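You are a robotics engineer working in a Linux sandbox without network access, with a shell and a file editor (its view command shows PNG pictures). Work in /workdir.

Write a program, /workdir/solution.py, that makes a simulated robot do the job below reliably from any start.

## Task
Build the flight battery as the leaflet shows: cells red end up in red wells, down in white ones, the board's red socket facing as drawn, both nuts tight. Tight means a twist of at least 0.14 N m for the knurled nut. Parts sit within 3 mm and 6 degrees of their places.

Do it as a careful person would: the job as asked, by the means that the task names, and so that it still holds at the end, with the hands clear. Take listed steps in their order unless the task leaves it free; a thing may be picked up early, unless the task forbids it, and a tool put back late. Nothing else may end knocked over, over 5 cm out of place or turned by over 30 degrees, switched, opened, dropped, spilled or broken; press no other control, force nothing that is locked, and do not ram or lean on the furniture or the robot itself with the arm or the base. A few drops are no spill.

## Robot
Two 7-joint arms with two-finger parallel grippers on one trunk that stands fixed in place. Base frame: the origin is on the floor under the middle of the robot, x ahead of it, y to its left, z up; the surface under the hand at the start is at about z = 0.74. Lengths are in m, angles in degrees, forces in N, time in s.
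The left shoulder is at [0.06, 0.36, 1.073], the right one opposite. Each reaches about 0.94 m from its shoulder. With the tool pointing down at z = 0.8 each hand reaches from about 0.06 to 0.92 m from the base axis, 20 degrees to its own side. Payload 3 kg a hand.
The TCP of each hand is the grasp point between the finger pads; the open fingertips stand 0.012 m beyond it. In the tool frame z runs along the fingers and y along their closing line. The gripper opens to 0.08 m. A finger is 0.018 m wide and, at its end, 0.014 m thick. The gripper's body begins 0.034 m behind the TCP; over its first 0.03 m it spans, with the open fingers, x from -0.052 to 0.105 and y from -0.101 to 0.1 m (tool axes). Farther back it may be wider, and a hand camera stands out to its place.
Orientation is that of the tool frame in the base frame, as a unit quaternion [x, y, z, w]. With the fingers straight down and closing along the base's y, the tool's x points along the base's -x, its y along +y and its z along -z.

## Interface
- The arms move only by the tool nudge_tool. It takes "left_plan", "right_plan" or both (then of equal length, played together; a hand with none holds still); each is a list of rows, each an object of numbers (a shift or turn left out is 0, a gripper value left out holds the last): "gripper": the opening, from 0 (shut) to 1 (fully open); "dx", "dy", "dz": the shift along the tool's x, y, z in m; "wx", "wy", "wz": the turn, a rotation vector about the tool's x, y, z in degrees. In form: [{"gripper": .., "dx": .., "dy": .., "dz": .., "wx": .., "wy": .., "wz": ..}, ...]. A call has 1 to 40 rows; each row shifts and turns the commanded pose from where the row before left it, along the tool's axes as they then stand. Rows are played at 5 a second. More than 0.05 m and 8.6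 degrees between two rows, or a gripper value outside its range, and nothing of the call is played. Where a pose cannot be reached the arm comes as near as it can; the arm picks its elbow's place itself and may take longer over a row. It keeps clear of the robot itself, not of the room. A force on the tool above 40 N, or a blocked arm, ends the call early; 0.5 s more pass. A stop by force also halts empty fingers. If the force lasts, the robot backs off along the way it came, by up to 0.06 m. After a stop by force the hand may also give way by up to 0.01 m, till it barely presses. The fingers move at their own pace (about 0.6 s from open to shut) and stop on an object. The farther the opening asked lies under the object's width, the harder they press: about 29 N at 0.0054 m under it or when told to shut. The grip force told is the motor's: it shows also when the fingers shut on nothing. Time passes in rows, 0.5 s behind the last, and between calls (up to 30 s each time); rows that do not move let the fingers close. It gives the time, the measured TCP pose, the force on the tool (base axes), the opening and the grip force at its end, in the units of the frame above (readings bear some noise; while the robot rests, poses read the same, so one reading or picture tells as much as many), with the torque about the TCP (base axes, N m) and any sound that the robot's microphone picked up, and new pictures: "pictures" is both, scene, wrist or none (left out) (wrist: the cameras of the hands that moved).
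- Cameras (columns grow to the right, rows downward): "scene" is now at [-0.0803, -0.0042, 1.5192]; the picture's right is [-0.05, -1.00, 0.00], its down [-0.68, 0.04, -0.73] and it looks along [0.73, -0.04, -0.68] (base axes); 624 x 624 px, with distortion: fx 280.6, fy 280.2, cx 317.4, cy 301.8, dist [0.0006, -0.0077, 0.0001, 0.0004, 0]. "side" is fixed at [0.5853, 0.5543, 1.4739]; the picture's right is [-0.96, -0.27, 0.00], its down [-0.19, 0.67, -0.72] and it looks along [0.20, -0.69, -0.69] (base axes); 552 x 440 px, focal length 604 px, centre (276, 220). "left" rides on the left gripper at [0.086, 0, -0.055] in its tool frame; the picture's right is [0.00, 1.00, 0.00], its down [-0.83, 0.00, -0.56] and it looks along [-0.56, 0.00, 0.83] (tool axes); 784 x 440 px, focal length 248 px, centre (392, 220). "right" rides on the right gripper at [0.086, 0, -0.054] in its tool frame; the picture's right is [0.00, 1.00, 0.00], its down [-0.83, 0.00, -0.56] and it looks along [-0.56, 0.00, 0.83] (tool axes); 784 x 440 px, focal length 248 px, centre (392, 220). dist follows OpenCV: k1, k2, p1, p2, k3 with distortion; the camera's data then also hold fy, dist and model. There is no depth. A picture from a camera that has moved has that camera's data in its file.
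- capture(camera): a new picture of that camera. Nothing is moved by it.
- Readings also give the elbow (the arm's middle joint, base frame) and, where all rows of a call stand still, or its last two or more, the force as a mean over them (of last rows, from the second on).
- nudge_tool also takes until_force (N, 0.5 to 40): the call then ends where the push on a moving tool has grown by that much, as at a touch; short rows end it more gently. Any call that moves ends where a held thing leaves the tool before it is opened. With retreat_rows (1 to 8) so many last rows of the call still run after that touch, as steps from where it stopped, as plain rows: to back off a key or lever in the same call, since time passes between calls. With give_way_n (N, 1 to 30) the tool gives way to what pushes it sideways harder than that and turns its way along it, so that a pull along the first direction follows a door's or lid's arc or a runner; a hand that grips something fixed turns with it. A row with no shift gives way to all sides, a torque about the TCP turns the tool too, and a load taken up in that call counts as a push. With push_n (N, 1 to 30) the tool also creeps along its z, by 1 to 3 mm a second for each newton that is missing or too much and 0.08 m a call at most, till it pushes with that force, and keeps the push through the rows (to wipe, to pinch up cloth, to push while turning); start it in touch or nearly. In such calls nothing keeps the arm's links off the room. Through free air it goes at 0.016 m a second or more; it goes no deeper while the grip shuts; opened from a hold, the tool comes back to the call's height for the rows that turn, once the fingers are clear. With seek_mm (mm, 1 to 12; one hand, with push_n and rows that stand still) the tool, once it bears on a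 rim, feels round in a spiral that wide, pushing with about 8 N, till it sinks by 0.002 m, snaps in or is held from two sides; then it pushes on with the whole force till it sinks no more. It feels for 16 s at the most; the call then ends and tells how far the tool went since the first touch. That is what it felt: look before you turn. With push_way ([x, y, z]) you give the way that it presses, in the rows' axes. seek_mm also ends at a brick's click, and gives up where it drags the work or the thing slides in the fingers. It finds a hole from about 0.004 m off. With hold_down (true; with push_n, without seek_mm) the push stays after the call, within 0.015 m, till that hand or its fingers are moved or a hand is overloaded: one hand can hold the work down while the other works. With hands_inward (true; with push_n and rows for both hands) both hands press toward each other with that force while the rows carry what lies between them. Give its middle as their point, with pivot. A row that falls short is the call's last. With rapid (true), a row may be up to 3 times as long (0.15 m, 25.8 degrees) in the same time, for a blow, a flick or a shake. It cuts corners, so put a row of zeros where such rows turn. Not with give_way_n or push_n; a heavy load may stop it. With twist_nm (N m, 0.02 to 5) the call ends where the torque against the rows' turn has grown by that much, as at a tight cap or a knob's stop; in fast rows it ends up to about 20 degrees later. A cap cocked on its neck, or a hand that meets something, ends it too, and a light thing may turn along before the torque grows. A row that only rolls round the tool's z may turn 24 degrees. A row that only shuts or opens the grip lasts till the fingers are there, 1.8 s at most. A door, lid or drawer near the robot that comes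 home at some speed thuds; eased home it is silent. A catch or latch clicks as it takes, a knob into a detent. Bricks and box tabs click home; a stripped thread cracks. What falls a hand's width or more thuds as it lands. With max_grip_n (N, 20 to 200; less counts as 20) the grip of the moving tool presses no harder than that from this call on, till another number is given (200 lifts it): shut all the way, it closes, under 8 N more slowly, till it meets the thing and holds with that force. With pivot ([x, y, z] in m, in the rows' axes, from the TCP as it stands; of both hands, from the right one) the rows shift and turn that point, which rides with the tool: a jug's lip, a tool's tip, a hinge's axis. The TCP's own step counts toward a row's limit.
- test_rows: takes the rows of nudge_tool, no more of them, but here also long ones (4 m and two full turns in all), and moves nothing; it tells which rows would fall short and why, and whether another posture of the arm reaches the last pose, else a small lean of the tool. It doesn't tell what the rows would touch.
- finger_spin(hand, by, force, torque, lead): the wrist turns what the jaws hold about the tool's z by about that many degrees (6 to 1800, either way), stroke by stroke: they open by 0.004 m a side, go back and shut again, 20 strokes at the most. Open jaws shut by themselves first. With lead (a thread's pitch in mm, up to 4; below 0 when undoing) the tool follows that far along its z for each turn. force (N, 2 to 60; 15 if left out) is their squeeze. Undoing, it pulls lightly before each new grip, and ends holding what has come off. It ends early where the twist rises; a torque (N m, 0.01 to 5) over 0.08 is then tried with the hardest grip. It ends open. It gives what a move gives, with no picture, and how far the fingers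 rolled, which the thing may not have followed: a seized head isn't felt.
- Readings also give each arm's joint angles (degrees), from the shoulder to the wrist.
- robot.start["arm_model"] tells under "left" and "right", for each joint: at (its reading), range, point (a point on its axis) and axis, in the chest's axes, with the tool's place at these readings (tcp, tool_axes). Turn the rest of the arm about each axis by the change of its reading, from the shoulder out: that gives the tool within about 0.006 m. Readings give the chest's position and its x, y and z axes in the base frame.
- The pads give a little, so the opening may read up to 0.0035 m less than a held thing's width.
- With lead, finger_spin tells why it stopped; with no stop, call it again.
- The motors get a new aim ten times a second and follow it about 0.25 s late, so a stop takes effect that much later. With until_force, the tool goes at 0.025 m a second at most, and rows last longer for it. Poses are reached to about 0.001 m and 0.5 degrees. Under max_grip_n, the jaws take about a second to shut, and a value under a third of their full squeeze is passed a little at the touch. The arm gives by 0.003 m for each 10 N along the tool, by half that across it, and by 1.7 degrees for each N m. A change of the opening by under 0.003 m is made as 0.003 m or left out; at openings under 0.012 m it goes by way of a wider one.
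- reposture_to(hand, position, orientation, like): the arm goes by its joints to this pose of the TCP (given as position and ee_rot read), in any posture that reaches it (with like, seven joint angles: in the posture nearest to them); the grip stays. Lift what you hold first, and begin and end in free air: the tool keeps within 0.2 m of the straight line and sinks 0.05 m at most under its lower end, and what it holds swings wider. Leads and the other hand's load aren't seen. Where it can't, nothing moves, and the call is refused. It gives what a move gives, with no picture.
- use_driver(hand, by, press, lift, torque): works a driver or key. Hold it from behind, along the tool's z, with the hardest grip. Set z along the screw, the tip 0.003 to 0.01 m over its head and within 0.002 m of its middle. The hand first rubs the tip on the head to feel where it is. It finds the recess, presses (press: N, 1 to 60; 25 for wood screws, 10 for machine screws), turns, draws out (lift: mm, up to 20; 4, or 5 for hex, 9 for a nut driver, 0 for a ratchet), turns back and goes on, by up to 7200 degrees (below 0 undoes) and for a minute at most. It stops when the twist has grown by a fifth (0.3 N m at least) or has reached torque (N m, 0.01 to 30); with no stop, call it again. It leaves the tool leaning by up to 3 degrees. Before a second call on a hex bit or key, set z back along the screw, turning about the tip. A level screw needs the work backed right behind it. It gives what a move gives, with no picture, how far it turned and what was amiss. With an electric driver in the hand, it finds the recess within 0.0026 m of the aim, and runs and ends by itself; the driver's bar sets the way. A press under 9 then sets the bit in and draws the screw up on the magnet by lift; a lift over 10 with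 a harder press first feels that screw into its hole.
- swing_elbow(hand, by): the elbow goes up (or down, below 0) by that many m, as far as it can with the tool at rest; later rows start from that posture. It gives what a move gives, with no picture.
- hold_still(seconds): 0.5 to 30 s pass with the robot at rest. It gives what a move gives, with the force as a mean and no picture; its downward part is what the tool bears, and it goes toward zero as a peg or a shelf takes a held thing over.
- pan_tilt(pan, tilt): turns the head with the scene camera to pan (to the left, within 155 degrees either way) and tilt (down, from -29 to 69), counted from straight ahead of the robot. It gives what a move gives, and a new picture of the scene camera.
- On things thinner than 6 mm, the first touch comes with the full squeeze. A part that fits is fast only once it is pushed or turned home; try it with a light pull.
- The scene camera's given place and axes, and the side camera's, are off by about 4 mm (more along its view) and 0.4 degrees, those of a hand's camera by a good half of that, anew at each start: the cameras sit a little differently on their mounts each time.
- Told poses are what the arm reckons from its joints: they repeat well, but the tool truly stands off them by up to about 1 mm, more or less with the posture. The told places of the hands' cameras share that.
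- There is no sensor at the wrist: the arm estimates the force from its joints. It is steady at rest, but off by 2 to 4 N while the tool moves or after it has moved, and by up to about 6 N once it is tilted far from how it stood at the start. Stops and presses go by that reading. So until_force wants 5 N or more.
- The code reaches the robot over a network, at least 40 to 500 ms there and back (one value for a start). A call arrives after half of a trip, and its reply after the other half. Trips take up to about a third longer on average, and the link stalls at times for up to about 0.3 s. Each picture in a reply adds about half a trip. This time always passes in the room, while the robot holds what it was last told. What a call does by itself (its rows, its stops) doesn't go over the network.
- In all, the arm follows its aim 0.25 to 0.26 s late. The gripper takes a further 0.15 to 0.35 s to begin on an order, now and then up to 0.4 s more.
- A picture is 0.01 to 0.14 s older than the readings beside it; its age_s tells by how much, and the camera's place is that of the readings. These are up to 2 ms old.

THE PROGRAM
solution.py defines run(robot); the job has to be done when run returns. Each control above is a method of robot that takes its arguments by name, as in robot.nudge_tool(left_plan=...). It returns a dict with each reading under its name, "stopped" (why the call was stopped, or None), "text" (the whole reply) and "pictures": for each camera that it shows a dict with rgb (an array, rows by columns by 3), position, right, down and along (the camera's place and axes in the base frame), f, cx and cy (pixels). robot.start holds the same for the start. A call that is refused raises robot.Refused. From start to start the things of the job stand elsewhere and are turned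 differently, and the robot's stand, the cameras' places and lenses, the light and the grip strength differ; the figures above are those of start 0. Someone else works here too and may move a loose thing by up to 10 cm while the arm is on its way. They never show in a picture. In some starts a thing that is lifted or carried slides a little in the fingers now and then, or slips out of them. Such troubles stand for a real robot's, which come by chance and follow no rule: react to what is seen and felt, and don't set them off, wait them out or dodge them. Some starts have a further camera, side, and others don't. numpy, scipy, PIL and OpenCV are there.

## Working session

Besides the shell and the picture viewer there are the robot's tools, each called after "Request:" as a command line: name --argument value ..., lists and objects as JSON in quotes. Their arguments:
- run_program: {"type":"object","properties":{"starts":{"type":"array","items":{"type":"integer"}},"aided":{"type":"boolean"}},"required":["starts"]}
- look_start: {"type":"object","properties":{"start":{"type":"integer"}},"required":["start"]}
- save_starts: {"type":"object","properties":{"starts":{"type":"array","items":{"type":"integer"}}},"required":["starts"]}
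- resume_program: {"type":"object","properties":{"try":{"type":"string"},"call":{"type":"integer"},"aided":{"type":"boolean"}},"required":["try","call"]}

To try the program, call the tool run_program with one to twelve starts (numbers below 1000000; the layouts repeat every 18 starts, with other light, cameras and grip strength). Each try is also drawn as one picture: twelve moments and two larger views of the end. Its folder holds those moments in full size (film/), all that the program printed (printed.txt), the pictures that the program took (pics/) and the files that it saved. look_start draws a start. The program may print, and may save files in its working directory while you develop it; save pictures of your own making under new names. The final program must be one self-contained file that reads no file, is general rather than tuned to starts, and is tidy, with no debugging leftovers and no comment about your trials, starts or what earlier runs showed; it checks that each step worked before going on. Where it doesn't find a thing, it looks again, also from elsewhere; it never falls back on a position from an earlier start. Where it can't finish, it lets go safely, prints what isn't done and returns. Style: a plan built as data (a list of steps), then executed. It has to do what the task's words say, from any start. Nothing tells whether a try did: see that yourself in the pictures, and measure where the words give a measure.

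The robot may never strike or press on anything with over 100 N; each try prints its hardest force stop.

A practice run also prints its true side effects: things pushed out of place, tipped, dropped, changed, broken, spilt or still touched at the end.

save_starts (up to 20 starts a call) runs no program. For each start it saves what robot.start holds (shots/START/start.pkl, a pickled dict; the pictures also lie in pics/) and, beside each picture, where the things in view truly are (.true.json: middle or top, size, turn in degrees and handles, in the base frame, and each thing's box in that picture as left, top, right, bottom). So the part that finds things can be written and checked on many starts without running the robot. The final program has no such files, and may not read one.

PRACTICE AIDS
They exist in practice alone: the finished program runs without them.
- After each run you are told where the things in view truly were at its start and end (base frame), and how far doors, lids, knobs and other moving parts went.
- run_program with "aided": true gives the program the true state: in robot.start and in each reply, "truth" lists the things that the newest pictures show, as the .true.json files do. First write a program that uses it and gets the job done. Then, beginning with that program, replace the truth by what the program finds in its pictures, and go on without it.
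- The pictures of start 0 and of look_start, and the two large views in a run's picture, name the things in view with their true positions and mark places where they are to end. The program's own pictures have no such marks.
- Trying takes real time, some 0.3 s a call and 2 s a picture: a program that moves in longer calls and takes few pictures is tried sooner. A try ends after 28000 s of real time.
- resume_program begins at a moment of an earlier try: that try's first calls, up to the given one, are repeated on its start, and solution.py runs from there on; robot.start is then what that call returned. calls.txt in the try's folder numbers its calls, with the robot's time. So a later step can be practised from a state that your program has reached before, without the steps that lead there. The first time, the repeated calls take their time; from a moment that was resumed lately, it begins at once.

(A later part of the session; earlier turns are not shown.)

```bash
cd /workdir; ls; ls runs | tail -5; cat runs/018_start12/notes.txt; wc -l src/*
```

```text
dev
pics
runs
shots
solution.py
src
start0
view
017_start50
017_start51
017_start52
017_start53
018_start12
   0 STEP find the parts t 0.0 real 0
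   3 STEP set up the base t 7.8 real 8
   3 STEP cell red end up in the well at (-24, -17.5) t 7.8 real 9
   6   locate cell q0.82 n98 [703.1 162.2 773.6] y-0.0 t[-0. -0.] moved [ 1.9  0.  -0.7] ERR [ 2.1 -0.8] foot -2.9 yaw 34.0 tilt 0
   8    guarded l free off [ 0.3  0.3 -0.5] F [-0.6, -0.4, 0.7]
   9  pick left cell yaw 345 pitch 0 w 17.7 N 23.0
  10   measure l cell q0.88 n74 [ 0.7 -0.2 23.3] moved [ 0.5 -0.1 -1.4] [-0.  1.  0.] z 868.6 ERR [ 0.3 -2.1] foot -0.9 yaw -44.0 tilt 0
  10   locate base q0.92 n260 [603.4 -43.8 739.9] y-92.9 t[-0.  0.] moved [-0.7 -0.7 -0.1] ERR [ 0.4 -0.8] foot -0.1 yaw -93.0 tilt 0
  12    guarded l free off [-0.1 -0.8  0.1] F [-0.3, -1.1, -0.8]
  12   measure l cell q0.88 n74 [ 1.3 -0.2 23.1] moved [ 0.6 -0.1 -0.2] [ 0.1  0.5 -0. ] z 800.7 ERR [ 0.  -1.2] foot -0.8 yaw -44.0 tilt 1
  12   locate base q0.78 n149 [603.5 -44.1 740.2] y-93.1 t[0. 0.] moved [ 0.  -0.3  0.3] ERR [ 0.5 -1.1] foot 0.2 yaw -93.0 tilt 0
  13    guarded l free off [-0.3  0.5  2.2] F [-1.0, -0.8, 3.2]
  13   measure l cell q0.78 n42 [ 2.  -0.3 22.9] moved [ 0.6 -0.1 -0.2] [ 0.3  0.6 -0. ] z 776.8 ERR [-0.1 -0.1] foot -0.7 yaw -44.0 tilt 1
  13   locate base q0.80 n108 [603.4 -44.5 740.2] y-93.0 t[-0. -0.] moved [-0.1 -0.4  0. ] ERR [ 0.4 -1.5] foot 0.2 yaw -93.0 tilt 0
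  15   locate base q0.91 n223 [603.5 -44.3 740.1] y-92.8 t[-0. -0.] moved [ 0.2  0.2 -0.2] ERR [ 0.5 -1.3] foot 0.1 yaw -93.0 tilt 0
  15 STEP cell red end up in the well at (24, -17.5) t 41.6 real 28
  17   locate cell q0.78 n95 [663.  144.8 775.1] y-0.0 t[0. 0.] moved [-0.2 -0.9  0.8] ERR [ 1.  -1.2] foot -1.4 yaw -66.0 tilt 0
  19    guarded l free off [ 0.1 -0.2 -0.8] F [-0.1, -0.2, -0.1]
  20  pick left cell yaw 300 pitch 0 w 17.7 N 22.8
  21   measure l cell q0.86 n74 [ 1.1 -0.1 23.5] moved [ 0.8 -0.  -1.7] [-0.3 -0.2  0. ] z 867.9 ERR [-0.7 -0.4] foot 0.4 yaw -100.0 tilt 0
  21   locate base q1.00 n297 [603.1 -43.1 740.2] y-93.2 t[-0. -0.] moved [-0.4  1.2  0.1] ERR [ 0.1 -0.1] foot 0.2 yaw -93.0 tilt 0
  23    guarded l free off [ 0.4  0.1 -0.1] F [0.9, 1.4, -1.8]
  23   measure l cell q0.87 n75 [ 0.5 -0.1 24.5] moved [-0.6  0.   1.1] [1.1 0.7 0. ] z 799.5 ERR [-0.3 -0.6] foot -1.0 yaw -100.0 tilt 0
  23   locate base q0.87 n215 [603.1 -43.1 740.6] y-93.0 t[-0. -0.] moved [-0.  -0.   0.4] ERR [ 0.1 -0.1] foot 0.6 yaw -93.0 tilt 0
  24    guarded l free off [-0.6  0.   2.1] F [0.8, 0.7, 3.6]
  24   measure l cell q0.80 n36 [-0.  -0.2 24.9] moved [-0.5 -0.1  0.4] [0.2 0.1 0. ] z 776.5 ERR [-0.3 -1.6] foot -1.0 yaw -100.0 tilt 1
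  24   locate base q0.94 n177 [602.9 -42.7 740.9] y-93.4 t[-0. -0.] moved [-0.2  0.5  0.4] ERR [-0.1  0.3] foot 0.9 yaw -93.0 tilt 0
  26   locate base q0.94 n250 [603.1 -42.8 740.5] y-93.3 t[-0. -0.] moved [ 0.2 -0.1 -0.5] ERR [0.1 0.2] foot 0.5 yaw -93.0 tilt 0
  26 STEP cell red end up in the well at (0, 17.5) t 67.8 real 45
  28   locate cell q0.80 n96 [718.9 123.5 774.6] y-0.0 t[-0.  0.] moved [-0.1 -0.5  0.5] ERR [ 0.9 -0.5] foot -1.9 yaw 84.0 tilt 0
  30    guarded l free off [-0.6  0.8 -1. ] F [-1.1, -0.5, 0.8]
  31  pick left cell yaw 345 pitch 0 w 17.7 N 23.6
  32   measure l cell q0.85 n70 [-0.1 -0.2 22.7] moved [ 0.6 -0.2 -2.1] [-0.4 -0.4  0. ] z 868.2 ERR [ 0.2 -0.4] foot -0.3 yaw 6.0 tilt 1
  32   locate base q0.95 n234 [603.  -43.  740.1] y-93.4 t[-0. -0.] moved [-0.1 -0.2 -0.3] ERR [0. 0.] foot 0.1 yaw -93.0 tilt 0
  34    guarded l free off [ 0.2 -0.   0.2] F [2.8, 1.1, 1.3]
  34   measure l cell q0.90 n75 [-0.2 -0.2 23.3] moved [-0.1 -0.   0.6] [ 0.1  1.  -0. ] z 800.2 ERR [-0.3 -1. ] foot -0.3 yaw 6.0 tilt 1
  34   locate base q0.95 n177 [603.  -42.8 740.2] y-93.4 t[-0. -0.] moved [-0.   0.1  0.1] ERR [-0.   0.2] foot 0.2 yaw -93.0 tilt 0
  35    guarded l free off [ 0.2 -0.4  2.4] F [-0.1, 0.5, 3.2]
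  35   measure l cell q0.75 n40 [-0.8 -0.1 23.8] moved [-0.5  0.1  0.6] [0.1 0.7 0. ] z 776.3 ERR [-0.3 -0.7] foot -1.2 yaw 6.0 tilt 1
  35   locate base q0.86 n142 [602.9 -42.8 740.2] y-93.2 t[ 0. -0.] moved [-0.1  0.   0. ] ERR [-0.1  0.2] foot 0.2 yaw -93.0 tilt 0
  37   locate base q0.90 n173 [602.8 -43.  740. ] y-93.3 t[ 0. -0.] moved [-0.  -0.2 -0.2] ERR [-0.2 -0. ] foot 0.0 yaw -93.0 tilt 0
  37 STEP cell red end down in the well at (0, -17.5) t 94.4 real 61
  39   locate cell q0.71 n85 [739.9 179.  775.4] y0.0 t[ 0. -0.] moved [ 0.3 -0.6  0.9] ERR [ 0.9 -1. ] foot -1.1 yaw 134.0 tilt 180
  41    guarded l free off [ 0.   0.  -0.8] F [0.8, 0.7, 1.9]
  42  pick left cell yaw 300 pitch 0 w 17.7 N 22.5
  43   measure l cell q0.70 n62 [ 0.5 -0.1 23.7] moved [ 0.4 -0.2 -1. ] [-0.8  0.4 -0. ] z 867.2 ERR [ 0.1 -0.9] foot 0.7 yaw 101.0 tilt 180
  43   locate base q0.96 n213 [603.5 -43.1 740. ] y-93.3 t[0. 0.] moved [ 0.7 -0.1  0. ] ERR [ 0.5 -0.1] foot 0.0 yaw -93.0 tilt 0
  45    guarded l free off [-0.7  0.6 -0.4] F [1.9, -1.2, 0.0]
  45   measure l cell q0.62 n24 [ 1.  -0.  23.1] moved [ 0.6  0.1 -0.6] [-0.6  0.3  0. ] z 800.7 ERR [-0.3  0.1] foot 1.2 yaw 100.0 tilt 179
  45   locate base q0.83 n152 [603.1 -43.3 740.2] y-93.5 t[0. 0.] moved [-0.4 -0.2  0.1] ERR [ 0.1 -0.3] foot 0.2 yaw -93.0 tilt 0
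  46    guarded l free off [ 0.8 -0.1  3.8] F [-0.7, 1.3, 4.8]
  46   measure l cell q0.39 n11 [ 1.  -0.  23.1] moved [0. 0. 0.] [0. 0. 0.] z 778.2 ERR [ 0.3 -0.3] foot 0.7 yaw 100.0 tilt 178
  46 PRINT cell red end down in the well at (0, -17.5): the cell has shifted in the left hand
  48    guarded l stop off [-0.2 -0.1  6.9] F [0.2, 1.5, -0.4]
  54  survey missing [] ba0(604 -43 0.80) ce2(704 1 0.88) ce2(679 105 0.75) ce1(757 141 0.74) sp4(846 -338 0.84) bo5(785 -85 0.71) nu6(676 -290 1.00) nu6(591 -286 1.00)
  57   locate cell q0.86 n103 [704.7   2.  771.5] y-0.0 t[0. 0.] moved [ 1.   0.9 -2.5] ERR [-0.3  1. ] foot -1.0 yaw 133.0 tilt 180
  59    guarded r free off [-0.5  0.6  0.2] F [0.0, 1.1, 0.8]
  60  pick right cell yaw 75 pitch 0 w 17.7 N 23.6
  61   measure r cell q0.78 n70 [ 1.1  0.  24.7] moved [ 0.6 -0.  -1. ] [1.2 0.4 0. ] z 866.9 ERR [-0.2  0. ] foot 0.4 yaw 145.0 tilt 180
  61   locate base q0.97 n211 [602.8 -41.5 739.9] y-93.2 t[ 0. -0.] moved [-1.1  1.  -0.1] ERR [-0.2  1.5] foot -0.1 yaw -93.0 tilt 0
  63    guarded r free off [-1.2  0.7 -0.3] F [0.8, -0.7, -0.6]
  63   measure r cell q0.80 n33 [ 1.5 -0.  24.5] moved [ 0.4 -0.1 -0.2] [ 0.   0.1 -0. ] z 800.3 ERR [ 0.2 -0.2] foot 0.8 yaw 145.0 tilt 179
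  63   locate base q0.85 n159 [602.9 -41.8 740. ] y-93.3 t[ 0. -0.] moved [ 0.1 -0.3  0.1] ERR [-0.1  1.2] foot -0.0 yaw -93.0 tilt 0
  64    guarded r stop off [ 0.3 -0.1  3.7] F [-0.7, 0.8, 0.0]
  64   measure r cell q0.89 n25 [ 1.7 -0.  24.6] moved [ 0.2 -0.   0.1] [-0.5 -0.2  0. ] z 777.9 ERR [-0.3 -0.3] foot 0.4 yaw 145.0 tilt 178
  64   locate base q0.79 n112 [602.8 -41.7 740.1] y-93.4 t[ 0. -0.] moved [-0.   0.2  0.1] ERR [-0.2  1.3] foot 0.1 yaw -93.0 tilt 0
  66   locate base q0.94 n176 [603.  -41.8 740. ] y-93.2 t[ 0. -0.] moved [ 0.2 -0.1 -0.1] ERR [0.  1.2] foot 0.0 yaw -93.0 tilt 0
  66 STEP cell red end down in the well at (-24, 17.5) t 170.8 real 113
  69   locate cell q0.82 n98 [679.4 106.8 775.9] y0.0 t[ 0. -0.] moved [-0.   1.6  1.4] ERR [ 0.4 -1.2] foot -0.6 yaw -16.0 tilt 180
  71    guarded l free off [0.3 0.3 0.6] F [1.7, -0.6, 0.9]
  72  pick left cell yaw 300 pitch 0 w 17.7 N 22.6
  73   measure l cell q0.70 n62 [ 0.9 -0.2 24.6] moved [ 1.  -0.1 -1.5] [-1.4  0.6  0. ] z 867.7 ERR [-0.6  0.4] foot 1.2 yaw -49.0 tilt 180
  73   locate base q0.92 n160 [603.1 -43.1 740. ] y-93.3 t[-0.  0.] moved [ 0.1 -1.3 -0.1] ERR [ 0.1 -0.1] foot -0.0 yaw -93.0 tilt 0
  75    guarded l free off [-0.4  0.2 -0.8] F [0.9, 0.2, -0.4]
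  75   measure l cell q0.69 n61 [ 1.6 -0.2 24.3] moved [ 0.7 -0.  -0.3] [ 0.3  0.1 -0. ] z 800.0 ERR [-0.4  0.8] foot 1.5 yaw -49.0 tilt 178
  75   locate base q0.83 n103 [603.3 -43.9 740. ] y-93.3 t[-0.  0.] moved [ 0.2 -0.8  0. ] ERR [ 0.3 -0.9] foot 0.0 yaw -93.0 tilt 0
  76    guarded l stop off [ 0.   0.3 20.9] F [0.4, 0.3, -0.2]
  76   measure l cell q0.69 n53 [ 1.5 -0.3 24.1] moved [-0.1 -0.1 -0.2] [-0.4 -0.   0. ] z 795.4 ERR [-0.   0.4] foot 1.9 yaw -49.0 tilt 178
  76   locate base q0.80 n97 [602.7 -43.3 740.1] y-93.4 t[-0. -0.] moved [-0.6  0.5  0.1] ERR [-0.3 -0.3] foot 0.1 yaw -93.0 tilt 0
  77    guarded l free off [-0.4 -0.5 -0.5] F [1.2, 2.1, 0.5]
  77   measure l cell q0.69 n62 [ 2.  -0.3 24.2] moved [0.5 0.  0.2] [ 0.9 -0.4 -0. ] z 800.0 ERR [0.4 1.5] foot 1.5 yaw -49.0 tilt 178
  77   locate base q0.82 n103 [603.2 -43.7 740.1] y-93.4 t[-0. -0.] moved [ 0.5 -0.3 -0.1] ERR [ 0.2 -0.7] foot 0.1 yaw -93.0 tilt 0
  78    guarded l stop off [ 0.5  0.6 20.4] F [-0.4, 1.2, 0.3]
  78   measure l cell q0.70 n54 [ 1.5 -0.3 24.1] moved [-0.4 -0.1 -0.1] [-0.8  0.3  0. ] z 794.7 ERR [0.4 0.6] foot 2.2 yaw -50.0 tilt 178
  78   locate base q0.83 n101 [603.3 -43.7 740.1] y-93.4 t[-0. -0.] moved [0.1 0.  0. ] ERR [ 0.3 -0.7] foot 0.1 yaw -93.0 tilt 0
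  79    guarded l free off [-1.1 -0.9 -0. ] F [1.5, -0.4, -2.5]
  79   measure l cell q0.67 n60 [ 2.2 -0.3 24.1] moved [ 0.6  0.  -0. ] [ 0.8 -0.4  0. ] z 800.6 ERR [0.1 1.8] foot 2.1 yaw -49.0 tilt 178
  79   locate base q0.83 n106 [602.9 -43.6 740. ] y-93.4 t[-0. -0.] moved [-0.4  0.  -0.1] ERR [-0.1 -0.6] foot 0.0 yaw -93.0 tilt 0
  80    guarded l stop off [ 0.5  0.4 21.2] F [-0.1, 0.9, -1.0]
  80   measure l cell q0.69 n53 [ 1.5 -0.3 24.1] moved [-0.7  0.   0. ] [-0.8  0.4  0. ] z 795.5 ERR [0.3 0.2] foot 2.0 yaw -49.0 tilt 178
  80   locate base q0.85 n104 [603.2 -43.6 740.1] y-93.2 t[-0. -0.] moved [ 0.4 -0.   0.1] ERR [ 0.2 -0.6] foot 0.1 yaw -93.0 tilt 0
  81    guarded l free off [-0.1  0.2  0.4] F [-0.4, 1.7, -0.2]
  81   measure l cell q0.67 n60 [ 2.1 -0.3 24.2] moved [ 0.6 -0.   0.1] [ 0.9 -0.4 -0. ] z 800.9 ERR [0.  0.9] foot 1.4 yaw -49.0 tilt 178
  81   locate base q0.84 n107 [603.  -43.6 740. ] y-93.4 t[-0. -0.] moved [-0.3 -0.  -0. ] ERR [-0.  -0.6] foot 0.0 yaw -93.0 tilt 0
  82    guarded l stop off [0.6 1.  4.8] F [-0.7, 1.7, 0.1]
  82   measure l cell q0.66 n33 [ 2.3 -0.3 24.1] moved [ 0.2  0.  -0.1] [ 0.1 -0.1 -0. ] z 779.2 ERR [0.4 1.6] foot 1.7 yaw -49.0 tilt 178
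  82   locate base q0.80 n87 [603.2 -43.6 740.1] y-93.3 t[-0. -0.] moved [0.3 0.1 0.1] ERR [ 0.2 -0.6] foot 0.1 yaw -94.0 tilt 0
  82 PRINT cell red end down in the well at (-24, 17.5): the cell doesn't go home
  84    guarded l stop off [-0.5  0.4  7.7] F [1.3, 0.4, 1.2]
  90  survey missing [] ba0(603 -43 0.78) ce2(704 0 0.88) ce1(757 140 0.77) sp4(846 -338 0.84) bo5(786 -86 0.70) nu6(675 -290 1.00) nu6(591 -286 0.98)
  93   locate cell q0.87 n104 [705.2   1.2 772. ] y-0.0 t[0. 0.] moved [ 1.  1. -2.] ERR [0.2 1.2] foot -0.5 yaw -16.0 tilt 180
  95    guarded r free off [-0.1  0.6 -0.4] F [0.7, 0.0, 0.1]
  96  pick right cell yaw 75 pitch 0 w 17.7 N 22.7
  97   measure r cell q0.79 n71 [ 1.6 -0.1 24.5] moved [ 1.1 -0.1 -0.8] [1.2 0.3 0. ] z 867.4 ERR [-0.5 -0.4] foot -0.1 yaw -4.0 tilt 180
  97   locate base q0.97 n198 [602.3 -42.1 740. ] y-93.0 t[ 0. -0.] moved [-1.2  0.6 -0. ] ERR [-0.7  0.9] foot -0.0 yaw -93.0 tilt 0
  99    guarded r free off [-0.   0.2 -1. ] F [0.8, 0.8, -0.1]
  99   measure r cell q0.81 n34 [ 1.8 -0.1 24.4] moved [ 0.2 -0.  -0.1] [-0.   0.1  0. ] z 799.5 ERR [ 0. -0.] foot 1.0 yaw -4.0 tilt 179
  99   locate base q0.97 n171 [602.5 -42.6 740. ] y-93.1 t[ 0. -0.] moved [ 0.3 -0.5  0.1] ERR [-0.5  0.4] foot 0.0 yaw -93.0 tilt 0
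 100    guarded r stop off [0.2 0.3 3.9] F [1.3, 1.6, 1.0]
 100   measure r cell q0.68 n19 [ 2.1 -0.1 24.3] moved [ 0.3 -0.  -0.1] [-0.1 -0.1 -0. ] z 778.2 ERR [-0.5 -0.6] foot 0.7 yaw -4.0 tilt 179
 100   locate base q0.95 n157 [602.7 -42.7 740.2] y-93.0 t[-0.  0.] moved [ 0.1 -0.2  0.2] ERR [-0.3  0.3] foot 0.2 yaw -93.0 tilt 0
 102   locate base q0.95 n172 [602.8 -42.2 740. ] y-93.0 t[ 0. -0.] moved [ 0.1  0.5 -0.2] ERR [-0.2  0.8] foot 0.0 yaw -93.0 tilt 0
 102 STEP cell red end down in the well at (24, 17.5) t 259.6 real 171
 105   locate cell q0.80 n98 [756.8 140.  774.7] y-0.0 t[-0. -0.] moved [-0.4  0.1  0.4] ERR [ 0.8 -1. ] foot -1.8 yaw -176.0 tilt 0
 107    guarded l free off [-0.  -0.4 -0.2] F [0.9, 0.2, -0.4]
 108  pick left cell yaw 300 pitch 0 w 17.7 N 23.1
 109   measure l cell q0.86 n75 [ 0.1 -0.3 25.2] moved [-0.4 -0.  -0.6] [0.5 0.2 0. ] z 950.7 ERR [ 1.4 -1.5] foot -19.8 yaw -180.0 tilt 90
 112    guarded r free off [ 0.6 -0.3 -0. ] F [1.6, -3.4, -4.3]
 117   measure r cell q0.83 n76 [ 1.9  0.  27.1] moved [1.2 0.  1.5] [0.9 0.2 0. ] z 865.5 ERR [0.2 0.3] foot -0.0 yaw -157.0 tilt 179
 117   locate base q0.88 n153 [602.5 -41.1 739.9] y-93.4 t[-0. -0.] moved [-0.2  1.1 -0.1] ERR [-0.5  1.9] foot -0.1 yaw -93.0 tilt 0
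 119    guarded r free off [-0.8  0.1 -0.3] F [1.2, 0.2, 1.0]
 119   measure r cell q0.77 n71 [ 2.1  0.  27.1] moved [ 0.2  0.  -0.1] [-0.2  0.  -0. ] z 800.2 ERR [-0.1 -0.3] foot 0.7 yaw -158.0 tilt 178
 119   locate base q0.81 n106 [602.4 -41.9 740. ] y-93.1 t[-0. -0.] moved [-0.1 -0.8  0.1] ERR [-0.6  1.1] foot -0.0 yaw -93.0 tilt 0
 120    guarded r stop off [ 0.2 -0.7  3.6] F [-0.9, 0.8, 1.6]
 120   measure r cell q0.92 n46 [ 2.2  0.1 27.1] moved [0.1 0.1 0.1] [-0.2 -0.3 -0. ] z 777.7 ERR [-0.1 -0.5] foot 0.2 yaw -158.0 tilt 179
 120   locate base q0.79 n89 [602.7 -41.8 740. ] y-93.1 t[0. 0.] moved [0.2 0.  0.1] ERR [-0.3  1.2] foot 0.0 yaw -93.0 tilt 0
 122   locate base q0.88 n128 [602.6 -41.5 740. ] y-93.1 t[ 0. -0.] moved [-0.   0.3 -0. ] ERR [-0.4  1.5] foot 0.0 yaw -93.0 tilt 0
 122 STEP spacer t 314.0 real 201
 124   locate spacer q0.74 n260 [ 841.1 -337.4  740.2] y91.2 t[ 0. -0.] moved [-4.8  0.6  0.2] ERR [-0.9  0.6] foot 0.2 yaw -89.0 tilt 0
 126    guarded r free off [0.9 0.4 0.6] F [1.4, 1.5, -1.0]
 127  pick right spacer yaw 0 pitch 0 w 57.7 N 22.9
 128   measure r spacer q0.68 n223 [ 1.2 -0.  14.8] moved [ 0.8 -0.  -0. ] [ 0.2 -0.3  0. ] z 834.0 ERR [-0.5 -0. ] foot 1.0 yaw -93.0 tilt 0
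 128   locate base q0.90 n88 [602.7 -41.6 740. ] y-93.1 t[ 0. -0.] moved [ 0.1 -0.  -0.1] ERR [-0.3  1.4] foot -0.0 yaw -93.0 tilt 0
 130    guarded r free off [-0.3 -0.   0. ] F [1.8, 1.4, 0.0]
 130   measure r spacer q0.67 n221 [ 1.  -0.  14.9] moved [-0.1 -0.   0.1] [ 0. -0.  0.] z 825.9 ERR [-0.6  0.5] foot 0.9 yaw -93.0 tilt 1
 130   locate base q0.94 n91 [602.5 -42.1 740. ] y-93.1 t[ 0. -0.] moved [-0.2 -0.5  0. ] ERR [-0.5  0.9] foot -0.0 yaw -93.0 tilt 0
 131    guarded r stop off [ 0.5 -0.2  3.8] F [1.1, 1.2, -0.7]
 131   measure r spacer q0.67 n200 [ 1.2 -0.  14.8] moved [ 0.2  0.  -0.1] [-0.  0.  0.] z 800.9 ERR [ 0.  -0.5] foot 0.9 yaw -93.0 tilt 1
 131   locate base q0.88 n78 [602.6 -41.9 740.1] y-93.0 t[0. 0.] moved [0.  0.2 0.1] ERR [-0.4  1.1] foot 0.1 yaw -93.0 tilt 0
 133   locate base q0.92 n79 [602.6 -41.8 740. ] y-93.1 t[ 0. -0.] moved [ 0.1  0.1 -0.1] ERR [-0.4  1.2] foot -0.0 yaw -93.0 tilt 0
 133 STEP board t 339.8 real 220
 135   locate board q0.58 n113 [782.4 -87.1 739.9] y-80.2 t[0. 0.] moved [-3.4 -1.3 -0.1] ERR [ 0.4 -0.1] foot -0.1 yaw -81.0 tilt 0
 137    guarded r free off [0.  0.3 1.3] F [0.4, 1.9, 0.2]
 138  pick right board yaw 90 pitch -8 w 23.4 N 23.2
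 139   measure r board q0.59 n77 [ 2.4  0.  19.8] moved [-0.3  0.1  0.6] [-0.  -0.1  0.1] z 832.9 ERR [-0.4 -0.4] foot -1.1 yaw -94.0 tilt 0
 139   locate base q0.76 n108 [603.8 -42.8 740. ] y-92.9 t[-0.  0.] moved [ 1.2 -1.   0.1] ERR [0.8 0.2] foot 0.0 yaw -93.0 tilt 0
 141    guarded r free off [ 0.1 -0.6 -0. ] F [0.4, 1.2, 0.8]
 141   measure r board q0.59 n77 [ 2.9  0.1 19.4] moved [ 0.5  0.1 -0.4] [-0.4 -0.3 -0.4] z 826.3 ERR [-0.6  0.6] foot -0.7 yaw -93.0 tilt 0
 141   locate base q0.79 n114 [603.7 -42.8 740. ] y-92.9 t[-0. -0.] moved [-0.1 -0.1 -0. ] ERR [0.7 0.2] foot -0.0 yaw -93.0 tilt 0
 142    guarded r free off [-0.8  0.1  2.7] F [-1.2, 0.3, 6.4]
 142   measure r board q0.40 n51 [ 3.3  0.2 19.5] moved [0.4 0.1 0.1] [ 1.6  0.  -0.1] z 810.5 ERR [-0.6  0.3] foot -0.5 yaw -93.0 tilt 0
 142   locate base q0.72 n103 [603.8 -42.7 740.1] y-93.0 t[ 0. -0.] moved [0.1 0.1 0.1] ERR [0.8 0.3] foot 0.1 yaw -93.0 tilt 0
 144   locate base q0.77 n111 [603.7 -42.8 740. ] y-92.9 t[-0. -0.] moved [-0.1 -0.  -0.1] ERR [0.7 0.2] foot 0.0 yaw -93.0 tilt 0
 144 STEP nut 1 on its stud t 363.7 real 236
 146   locate nut q1.00 n32 [ 673.9 -290.3  740. ] y-0.0 t[-0. -0.] moved [-1.2 -0.5  0. ] ERR [-0.1  0.7] foot 0.0 yaw 126.0 tilt 0
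 148    guarded r free off [-0.4  0.2  0.1] F [-0.1, 2.5, 0.4]
 149  pick right nut yaw 45 pitch 0 w 19.0 N 23.0
 150   measure r nut q1.00 n28 [ 0.5 -0.  15.7] moved [ 0.7 -0.1  0. ] [ 0. -0. -0.] z 834.3 ERR [0.3 0.5] foot 0.3 yaw 168.0 tilt 0
 150   locate base q1.00 n16 [602.6 -42.9 740. ] y-93.0 t[-0. -0.] moved [-1.  -0.2 -0.1] ERR [-0.4  0.1] foot -0.0 yaw -93.0 tilt 0
 152    guarded r free off [-0.1  0.6 -1. ] F [1.3, 1.5, 0.9]
 152   measure r nut q1.00 n28 [ 0.6 -0.  15.7] moved [ 0.  0. -0.] [ 0. -0. -0.] z 825.0 ERR [-0.  -0.5] foot 0.0 yaw 168.0 tilt 0
 152   locate base q1.00 n14 [602.4 -42.9 740. ] y-92.8 t[-0. -0.] moved [-0.3  0.   0. ] ERR [-0.6  0.1] foot -0.0 yaw -93.0 tilt 0
 153    guarded r free off [0.9 0.4 3.5] F [0.3, 0.5, 6.3]
 153   measure r nut q0.96 n27 [ 0.5 -0.  15.7] moved [-0.1 -0.  -0. ] [ 0. -0.  0.] z 818.0 ERR [-0.3  0.5] foot 0.0 yaw 168.0 tilt 0
 153   locate base q1.00 n14 [602.4 -42.9 739.9] y-92.8 t[-0. -0.] moved [ 0.  -0.  -0.1] ERR [-0.6 -0.9] foot -0.1 yaw -93.0 tilt 0
 155   locate base q1.00 n18 [603.2 -43.  740. ] y-93.2 t[-0. -0.] moved [ 0.8 -0.   0.1] ERR [ 0.2 -1. ] foot -0.0 yaw -93.0 tilt 0
 155 STEP run nut 1 down t 387.8 real 253
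 158   locate base q0.94 n83 [602.6 -43.4 740.1] y-93.0 t[0. 0.] moved [-0.6 -0.4  0.2] ERR [-0.4 -1.4] foot 0.1 yaw -93.0 tilt 0
 160    guarded l free off [-0.1 -0.2 -0. ] F [-0.6, 0.7, -0.4]
 179   locate base q0.90 n84 [600.3 -44.3 740.1] y-92.0 t[0. 0.] moved [-2.3 -0.9  0. ] ERR [-0.7 -1.3] foot 0.1 yaw -92.0 tilt 0
 179 STEP nut 2 on its stud t 456.3 real 308
 182   locate nut q1.00 n31 [ 588.8 -286.2  740. ] y0.0 t[-0.  0.] moved [-1.7 -0.1 -0. ] ERR [-0.2  0.8] foot -0.0 yaw -150.0 tilt 0
 184    guarded r free off [ 0.1 -0.  -0.5] F [0.7, 0.2, 1.2]
 185  pick right nut yaw 60 pitch 0 w 19.2 N 23.2
 186   measure r nut q0.82 n23 [ 0.1 -0.2 15. ] moved [-0.1 -0.1 -0. ] [ 0. -0.  0.] z 834.1 ERR [-0.1 -0. ] foot 0.1 yaw -121.0 tilt 0
 186   locate base q0.85 n85 [600.4 -41.2 740. ] y-92.2 t[0. 0.] moved [ 0.1  3.1 -0.1] ERR [-0.6  1.8] foot 0.0 yaw -92.0 tilt 0
 188    guarded r free off [-0.  -0.1 -0.4] F [0.3, 2.0, 1.6]
 188   measure r nut q0.82 n23 [ 0.1 -0.2 15. ] moved [ 0.  0. -0.] [ 0. -0.  0.] z 825.6 ERR [-0.5  0.7] foot -0.4 yaw -122.0 tilt 0
 188   locate base q0.78 n90 [600.1 -41.1 740. ] y-91.9 t[ 0. -0.] moved [-0.3  0.1 -0.1] ERR [-0.9  1.9] foot -0.0 yaw -92.0 tilt 0
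 189    guarded r stop off [0.  0.1 3.2] F [0.5, 1.9, 0.8]
 189   measure r nut q0.79 n22 [ 2.2 -0.1 15. ] moved [2.1 0.  0.1] [ 0. -0. -0.] z 817.6 ERR [ 0.4 -0.1] foot -0.4 yaw -107.0 tilt 0
 189   locate base q0.75 n88 [600.1 -41.6 740. ] y-92.2 t[0. 0.] moved [ 0.  -0.5  0.1] ERR [0.1 1.4] foot 0.0 yaw -93.0 tilt 0
 191   locate base q0.82 n90 [600.4 -41.4 740. ] y-92.6 t[-0. -0.] moved [ 0.2  0.2 -0. ] ERR [0.4 1.6] foot -0.0 yaw -93.0 tilt 0
 191 STEP run nut 2 down t 482.5 real 325
 193   locate base q0.89 n96 [599.  -43.6 739.9] y-92.5 t[ 0. -0.] moved [-1.4 -2.2 -0.1] ERR [-1.  -0.6] foot -0.1 yaw -93.0 tilt 0
 195    guarded r free off [-0.   0.9  0.7] F [0.3, 2.1, 1.9]
 214   locate base q0.90 n114 [601.2 -45.8 739.8] y-95.6 t[0. 0.] moved [ 2.2 -2.2 -0.1] ERR [-1.8  0.2] foot -0.2 yaw -96.0 tilt 0
 214 STEP tighten nut 1 t 546.9 real 388
 216   locate base q0.72 n85 [602.9 -42.  740.1] y-95.5 t[-0.  0.] moved [1.7 3.8 0.3] ERR [-0.1  4. ] foot 0.1 yaw -96.0 tilt 0
 218    guarded r free off [-0.7  0.2 -0.2] F [0.6, 0.6, -1.3]
 223    guarded l free off [-0.   0.2  0.7] F [1.3, 1.0, -1.4]
 277 STEP tighten nut 2 t 689.0 real 607
 279   locate base q0.64 n79 [601.  -45.8 740.1] y-96.1 t[-0. -0.] moved [-1.9 -3.8 -0. ] ERR [-0.  -0.8] foot 0.1 yaw -96.0 tilt 0
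 281    guarded l free off [0.2 0.4 1.4] F [-1.6, 1.4, -1.0]
 286    guarded r free off [0.2 0.1 0.4] F [0.1, 1.9, -0.6]
 328 STEP hands clear t 803.6 real 755
 328 PRINT The flight battery is built.
   77 src/a_geometry.py
  193 src/b_models.py
  266 src/c_vision.py
  137 src/d_bench.py
  106 src/e_arms.py
  225 src/f_planning.py
  327 src/g_job.py
   52 src/h_plan.py
 1383 total
```

View /workdir/runs/018_start12/film.png

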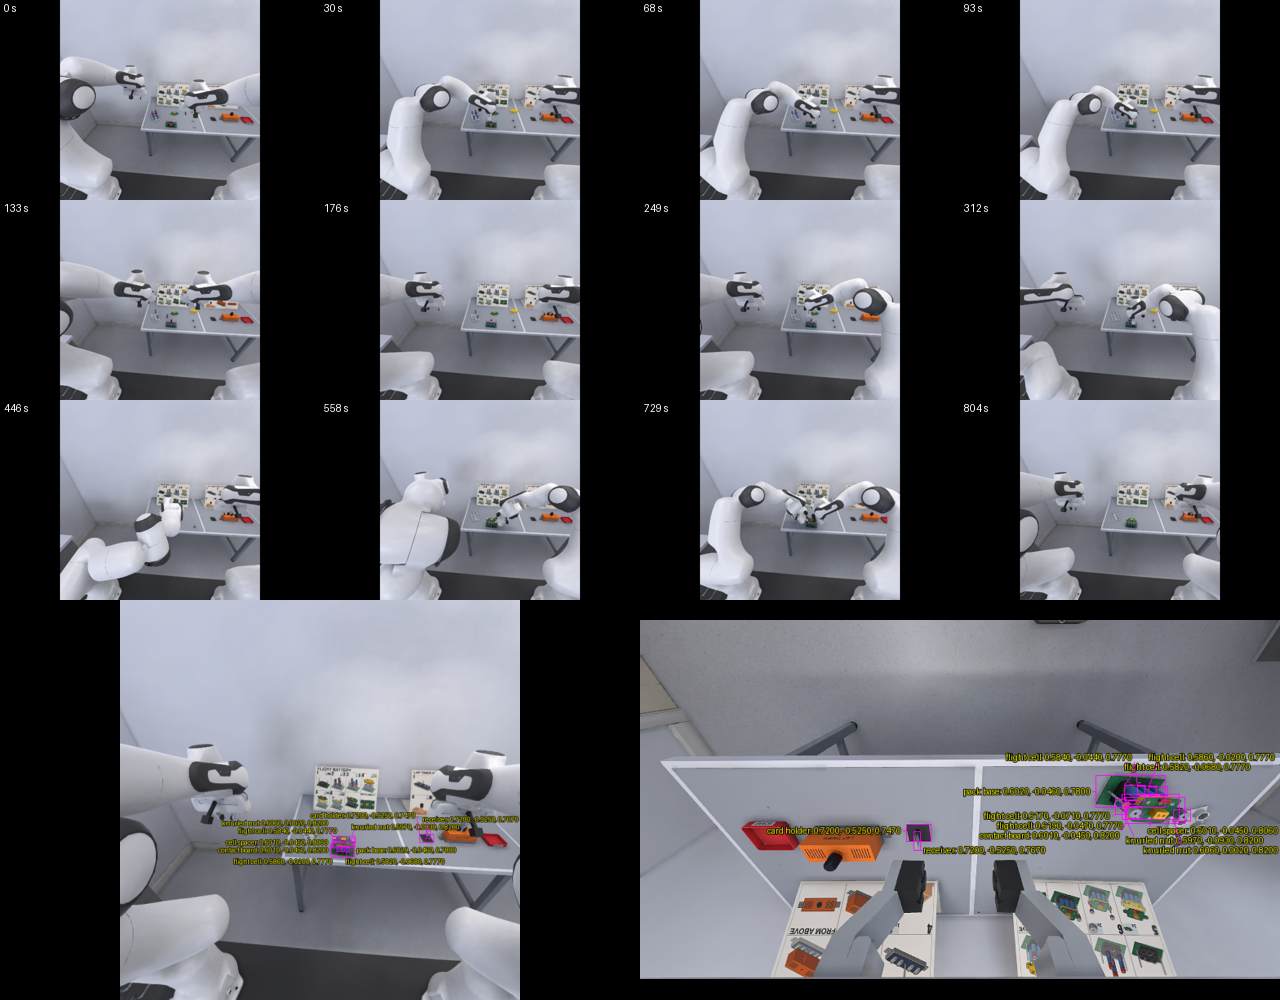

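```bash
cd /workdir; cat src/a_geometry.py src/b_models.py
```

```text
"""Builds the flight battery: six cells, the spacer, the board and two nuts.

The parts are found with the hand cameras by fitting simple solid models to
the pictures. Poses are 4 x 4 matrices in the base frame, lengths are in
metres and angles in degrees; the sizes of models are given in millimetres.
"""
import functools
import itertools
from dataclasses import dataclass, field, replace

import cv2
import numpy as np
from scipy import ndimage
from scipy.spatial.transform import Rotation

MM = 0.001
HANDS = ("left", "right")
TABLE = 0.74


# ---------------------------------------------------------------- geometry

def pose(position=(0, 0, 0), rotation=np.eye(3)):
    matrix = np.eye(4)
    matrix[:3, :3], matrix[:3, 3] = rotation, position
    return matrix


def shift(x=0.0, y=0.0, z=0.0):
    return pose((x, y, z))


def rotated(vector):
    """The turn by a rotation vector in degrees."""
    return pose(rotation=cv2.Rodrigues(np.radians(vector))[0])


def turn(axis, degrees):
    return rotated(np.eye(3)["xyz".index(axis)] * degrees)


def inverse(frame):
    return pose(-frame[:3, :3].T @ frame[:3, 3], frame[:3, :3].T)


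def apply(frame, points):
    return np.asarray(points) @ frame[:3, :3].T + frame[:3, 3]


def unit(vectors):
    return vectors / np.maximum(np.linalg.norm(vectors, axis=-1, keepdims=True), 1e-12)


def wrap(degrees):
    return (degrees + 180) % 360 - 180


def heading(vector):
    return np.degrees(np.arctan2(vector[1], vector[0]))


def distance(a, b):
    return np.linalg.norm(a[:3, 3] - b[:3, 3])


def rotation_between(a, b):
    """Rotation vector in degrees, in the axes of a, that turns a into b."""
    return Rotation.from_matrix(a[:3, :3].T @ b[:3, :3]).as_rotvec(degrees=True)


def flat(x, y, z, yaw=0.0):
    return shift(x, y, z) @ turn("z", yaw)


def downward(position, yaw=0.0, pitch=0.0):
    """Tool pose with the fingers down; a positive pitch leans them toward the camera."""
    return flat(*position, yaw) @ turn("y", 180 + pitch)


# ------------------------------------------------------------------ models

@dataclass(frozen=True)
class Solid:
    """An upright prism whose outline is a rounded rectangle, in millimetres.

    colour names what its edges are found by. Of a "body" the silhouette is
    used, of a "rim" the top edge, and of a "lit" top the edge against its
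    shaded flank; a "hole" is a gap in that colour.
    """
    x: float
    y: float
    length: float
    width: float
    corner: float
    low: float
    high: float
    colour: str = ""
    kind: str = "body"

    @property
    def filled(self):
        return self.kind != "hole"

    def outside(self, points):
        """Signed distance of points from the outline, seen from above."""
        inner = np.array([self.length, self.width]) / 2 - self.corner
        q = np.abs(points[..., :2] - (self.x, self.y)) - inner
        return np.linalg.norm(np.maximum(q, 0), axis=-1) + np.minimum(q.max(-1), 0) - self.corner

    def gap(self, points):
        """Signed distance of points from the solid."""
        beside = self.outside(points)
        beyond = np.maximum(self.low - points[..., 2], points[..., 2] - self.high)
        return np.hypot(beside.clip(0), beyond.clip(0)) + np.maximum(beside, beyond).clip(max=0)

    def outline(self, spacing=2.5):
        """Points around the outline and their outward normals."""
        a, b = self.length / 2 - self.corner, self.width / 2 - self.corner
        points, normals = [], []
        for quarter, (along, across) in enumerate([(b, a), (a, b)] * 2):
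            out = turn("z", 90 * quarter)[:2, :2]
            count = round(2 * along / spacing)
            for t in (np.arange(count) + 0.5) / max(count, 1):
                points.append(out @ (across + self.corner, (2 * t - 1) * along))
                normals.append(out[:, 0])
            count = max(round(self.corner * np.pi / 2 / spacing), 5) if self.corner else 0
            for t in (np.arange(count) + 0.5) / max(count, 1):
                normal = out @ (np.cos(t * np.pi / 2), np.sin(t * np.pi / 2))
                points.append(out @ (across, along) + self.corner * normal)
                normals.append(normal)
        return np.array(points) + (self.x, self.y), np.array(normals)

    def edges(self, eye):
        """Edge points as seen from the eye, their tangents, and the way out of the colour."""
        points, normals = cached_outline(self)
        facing = ((eye[:2] - points) * normals).sum(1) > 0
        outward = np.c_[normals, np.zeros(len(normals))] * (-1 if self.kind == "hole" else 1)
        tangents = np.cross((0, 0, 1), outward)
        top = np.c_[points, np.full(len(points), self.high)]
        if self.kind == "lit":
            return top[facing], tangents[facing], outward[facing]
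        if self.kind != "body":
            return top, tangents, outward
        foot = np.c_[points, np.full(len(points), self.low)]
        upper, lower = facing != (eye[2] > self.high), facing != (eye[2] < self.low)
        parts = [(top[upper], tangents[upper], outward[upper] + (0, 0, 1)),
                 (foot[lower], tangents[lower], outward[lower] - (0, 0, 1))]
        if self.length == self.width == 2 * self.corner:
            toward = eye[:2] - (self.x, self.y)
            spread = np.arccos(min(self.corner / np.linalg.norm(toward), 1))
            heights = np.arange(self.low + 1.5, self.high - 1, 2.0)
            for angle in np.radians(heading(toward)) + np.array([-spread, spread]):
                out = np.tile((np.cos(angle), np.sin(angle), 0), (len(heights), 1))
                line = out * self.corner + (self.x, self.y, 0) + np.outer(heights, (0, 0, 1))
                parts.append((line, np.tile((0, 0, 1.0), (len(heights), 1)), out))
        return tuple(np.vstack(column) for column in zip(*parts))

    def hides(self, points, eye, margin):
        """Which points lie behind or inside this solid as seen from the eye."""
        middle = np.array([self.x, self.y, (self.low + self.high) / 2])
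        half = np.array([self.length, self.width, self.high - self.low]) / 2 + margin
        ray = eye - points
        ray[np.abs(ray) < 1e-9] = 1e-9
        a, b = (middle - half - points) / ray, (middle + half - points) / ray
        enter, leave = np.minimum(a, b).max(1).clip(0), np.maximum(a, b).min(1)
        halfway = points + ray * ((enter + leave) / 2)[:, None]
        return (enter < np.minimum(leave, 1)) & (self.outside(halfway) < margin)

    def corners(self, margin=0.0):
        return np.array([(self.x + a * (self.length / 2 + margin), self.y + b * (self.width / 2 + margin), z)
                         for a in (-1, 1) for b in (-1, 1) for z in (self.low - margin, self.high + margin)])


cached_outline = functools.lru_cache(maxsize=None)(Solid.outline)


def disc(x, y, diameter, low, high, colour="", kind="body"):
    return Solid(x, y, diameter, diameter, diameter / 2, low, high, colour, kind)


STUDS = (-48.0, 48.0)
STUD_TOP = 80.0
WELLS = {(x, y): "red" if (x == 0) == (y > 0) else "white"
         for y in (-17.5, 17.5) for x in (-24.0, 0.0, 24.0)}
WELL_TOP, WELL_FLOOR = 22.0, 4.7
CELL_END, CELL_WIDTH = 32.5, 18.0
SPACER_SEAT, SPACER_HEIGHT = 60.0, 11.0
BOARD_SEAT, BOARD_HEIGHT = 71.0, 2.2
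NUT_SEAT, NUT_HEIGHT = 73.2, 13.0

BASE = (Solid(0, 0, 117.4, 73.5, 0, 1, 4, "green"), Solid(0, 0, 72, 58, 11, 4, 21),
        *(disc(x, y, 23.4, 21, WELL_TOP, colour, "rim") for (x, y), colour in WELLS.items()),
        *(disc(x, 0, 4, 4, STUD_TOP) for x in STUDS))
CELL = (disc(0, 0, CELL_WIDTH, -CELL_END, 20.5, "blue"), disc(0, 0, CELL_WIDTH, 20.5, CELL_END, "red"),
        disc(0, 0, 7, CELL_END, CELL_END, "red", "hole"), disc(0, 0, 14, -CELL_END, -CELL_END, "blue", "hole"))
SPACER = (Solid(0, 0, 72, 58, 9, 0, SPACER_HEIGHT, "amber"),
          Solid(0, 0, 112, 20, 10, 0, SPACER_HEIGHT, "amber"),
          *(disc(x, y, 12.4, 0, SPACER_HEIGHT, "amber", "hole") for x, y in WELLS),
          *(disc(x, 0, 5.3, 0, SPACER_HEIGHT, "amber", "hole") for x in STUDS))
BOARD = (Solid(0, 0, 72, 58, 9, 0, BOARD_HEIGHT, "green"),
         Solid(0, 0, 114, 20, 10, 0, BOARD_HEIGHT, "green"),
         Solid(0, 0, 24, 16, 0, BOARD_HEIGHT, 17, "amber"),
         Solid(0, -24, 21, 6, 0, BOARD_HEIGHT, 8, "red"))
NUT = (disc(0, 0, 19.6, 0, NUT_HEIGHT, "white", "lit"), disc(0, 0, 4.4, 0, NUT_HEIGHT, "white", "hole"))


@functools.lru_cache(maxsize=None)
def surface(solids):
    """Points on the upper and lower faces of a model, in metres."""
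    points = []
    for solid in solids:
        if solid.filled:
            rim, middle = solid.outline(4.0)[0], np.array([solid.x, solid.y])
            face = np.vstack([rim, (rim[::3] + middle) / 2, middle])
            points += [np.c_[face, np.full(len(face), z)] for z in (solid.low, solid.high)]
    return np.vstack(points) * MM


@dataclass(frozen=True)
class Grip:
    """One way to take a resting part; the measures are in millimetres."""
    tips: float         # the height of the fingertips above the part's foot
    yaws: tuple
    opening: float
    width: float
    x: float = 0.0
    y: float = 0.0
    cost: float = 0.0


@dataclass(frozen=True, eq=False)
class Rest:
    """One way in which a part can rest on the table."""
    name: str
    solids: tuple       # the part's model
    top: tuple          # what it looks like from above
    period: int         # the turn after which it looks the same; 0 if it is round
    grips: tuple
    lie: np.ndarray = field(default_factory=pose)       # the model's frame over its foot
    perch: float = 0.0  # how much higher it stands in its holder, in millimetres


ALL_ROUND = tuple(range(0, 360, 15))
BY_THE_END = (Grip(46, ALL_ROUND, 28, CELL_WIDTH),)
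RESTS = (
    Rest("base", BASE, BASE, 360, tuple(Grip(48, ALL_ROUND, 28, 4, x) for x in STUDS)),
    Rest("cell", CELL, (disc(0, 0, 18, 0, 67, "red"), disc(0, 0, 7, 0, 67, "red", "hole")), 0,
         BY_THE_END, shift(z=CELL_END * MM), 4),
    Rest("cell", CELL, (disc(0, 0, 18, 0, 67, "blue"), disc(0, 0, 13, 0, 67, "blue", "hole")), 0,
         BY_THE_END, shift(z=CELL_END * MM) @ turn("x", 180), 4),
    Rest("cell", CELL, (Solid(-6, 0, 53, 18, 0, 0, 10, "blue"), Solid(26.5, 0, 12, 18, 0, 0, 10, "red")), 360,
         (Grip(2.5, (0,), 36, CELL_WIDTH, -21), Grip(2.5, (180,), 36, CELL_WIDTH, 21)),
         shift(z=CELL_WIDTH / 2 * MM) @ turn("y", 90)),
    Rest("spacer", SPACER, SPACER[:2], 180,
         (Grip(2.5, (0, 180), 72, 58), Grip(2, (90,), 80, 72, 0, -24.5, 6), Grip(2, (270,), 80, 72, 0, 24.5, 6))),
    Rest("board", BOARD, BOARD, 360, (Grip(5, (90, 270), 38, 24), Grip(10, (0, 180), 30, 16, cost=3))),
    Rest("nut", NUT, (), 0, (Grip(3.5, ALL_ROUND, 34, 19.6),)),
)
KIT = {"base": 1, "cell": 6, "spacer": 1, "board": 1, "nut": 2}


def finger_solids(opening):
    """The fingers in the tool's frame."""
    half = opening / MM / 2
    return tuple(Solid(0, side * (half + thick / 2), 18, thick, 0, low, high)
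                 for side in (-1, 1) for thick, low, high in ((14, -9, 12), (20, -21, -9), (27, -34, -21)))


HAND_BODY = (Solid(0, 0, 54, 202, 10, -100, -34), Solid(-40, 0, 24, 32, 0, -87, -42),
             Solid(91, 0, 34, 30, 0, -100, -49), Solid(50, 0, 50, 40, 0, -100, -60), disc(0, 0, 110, -290, -100))
```

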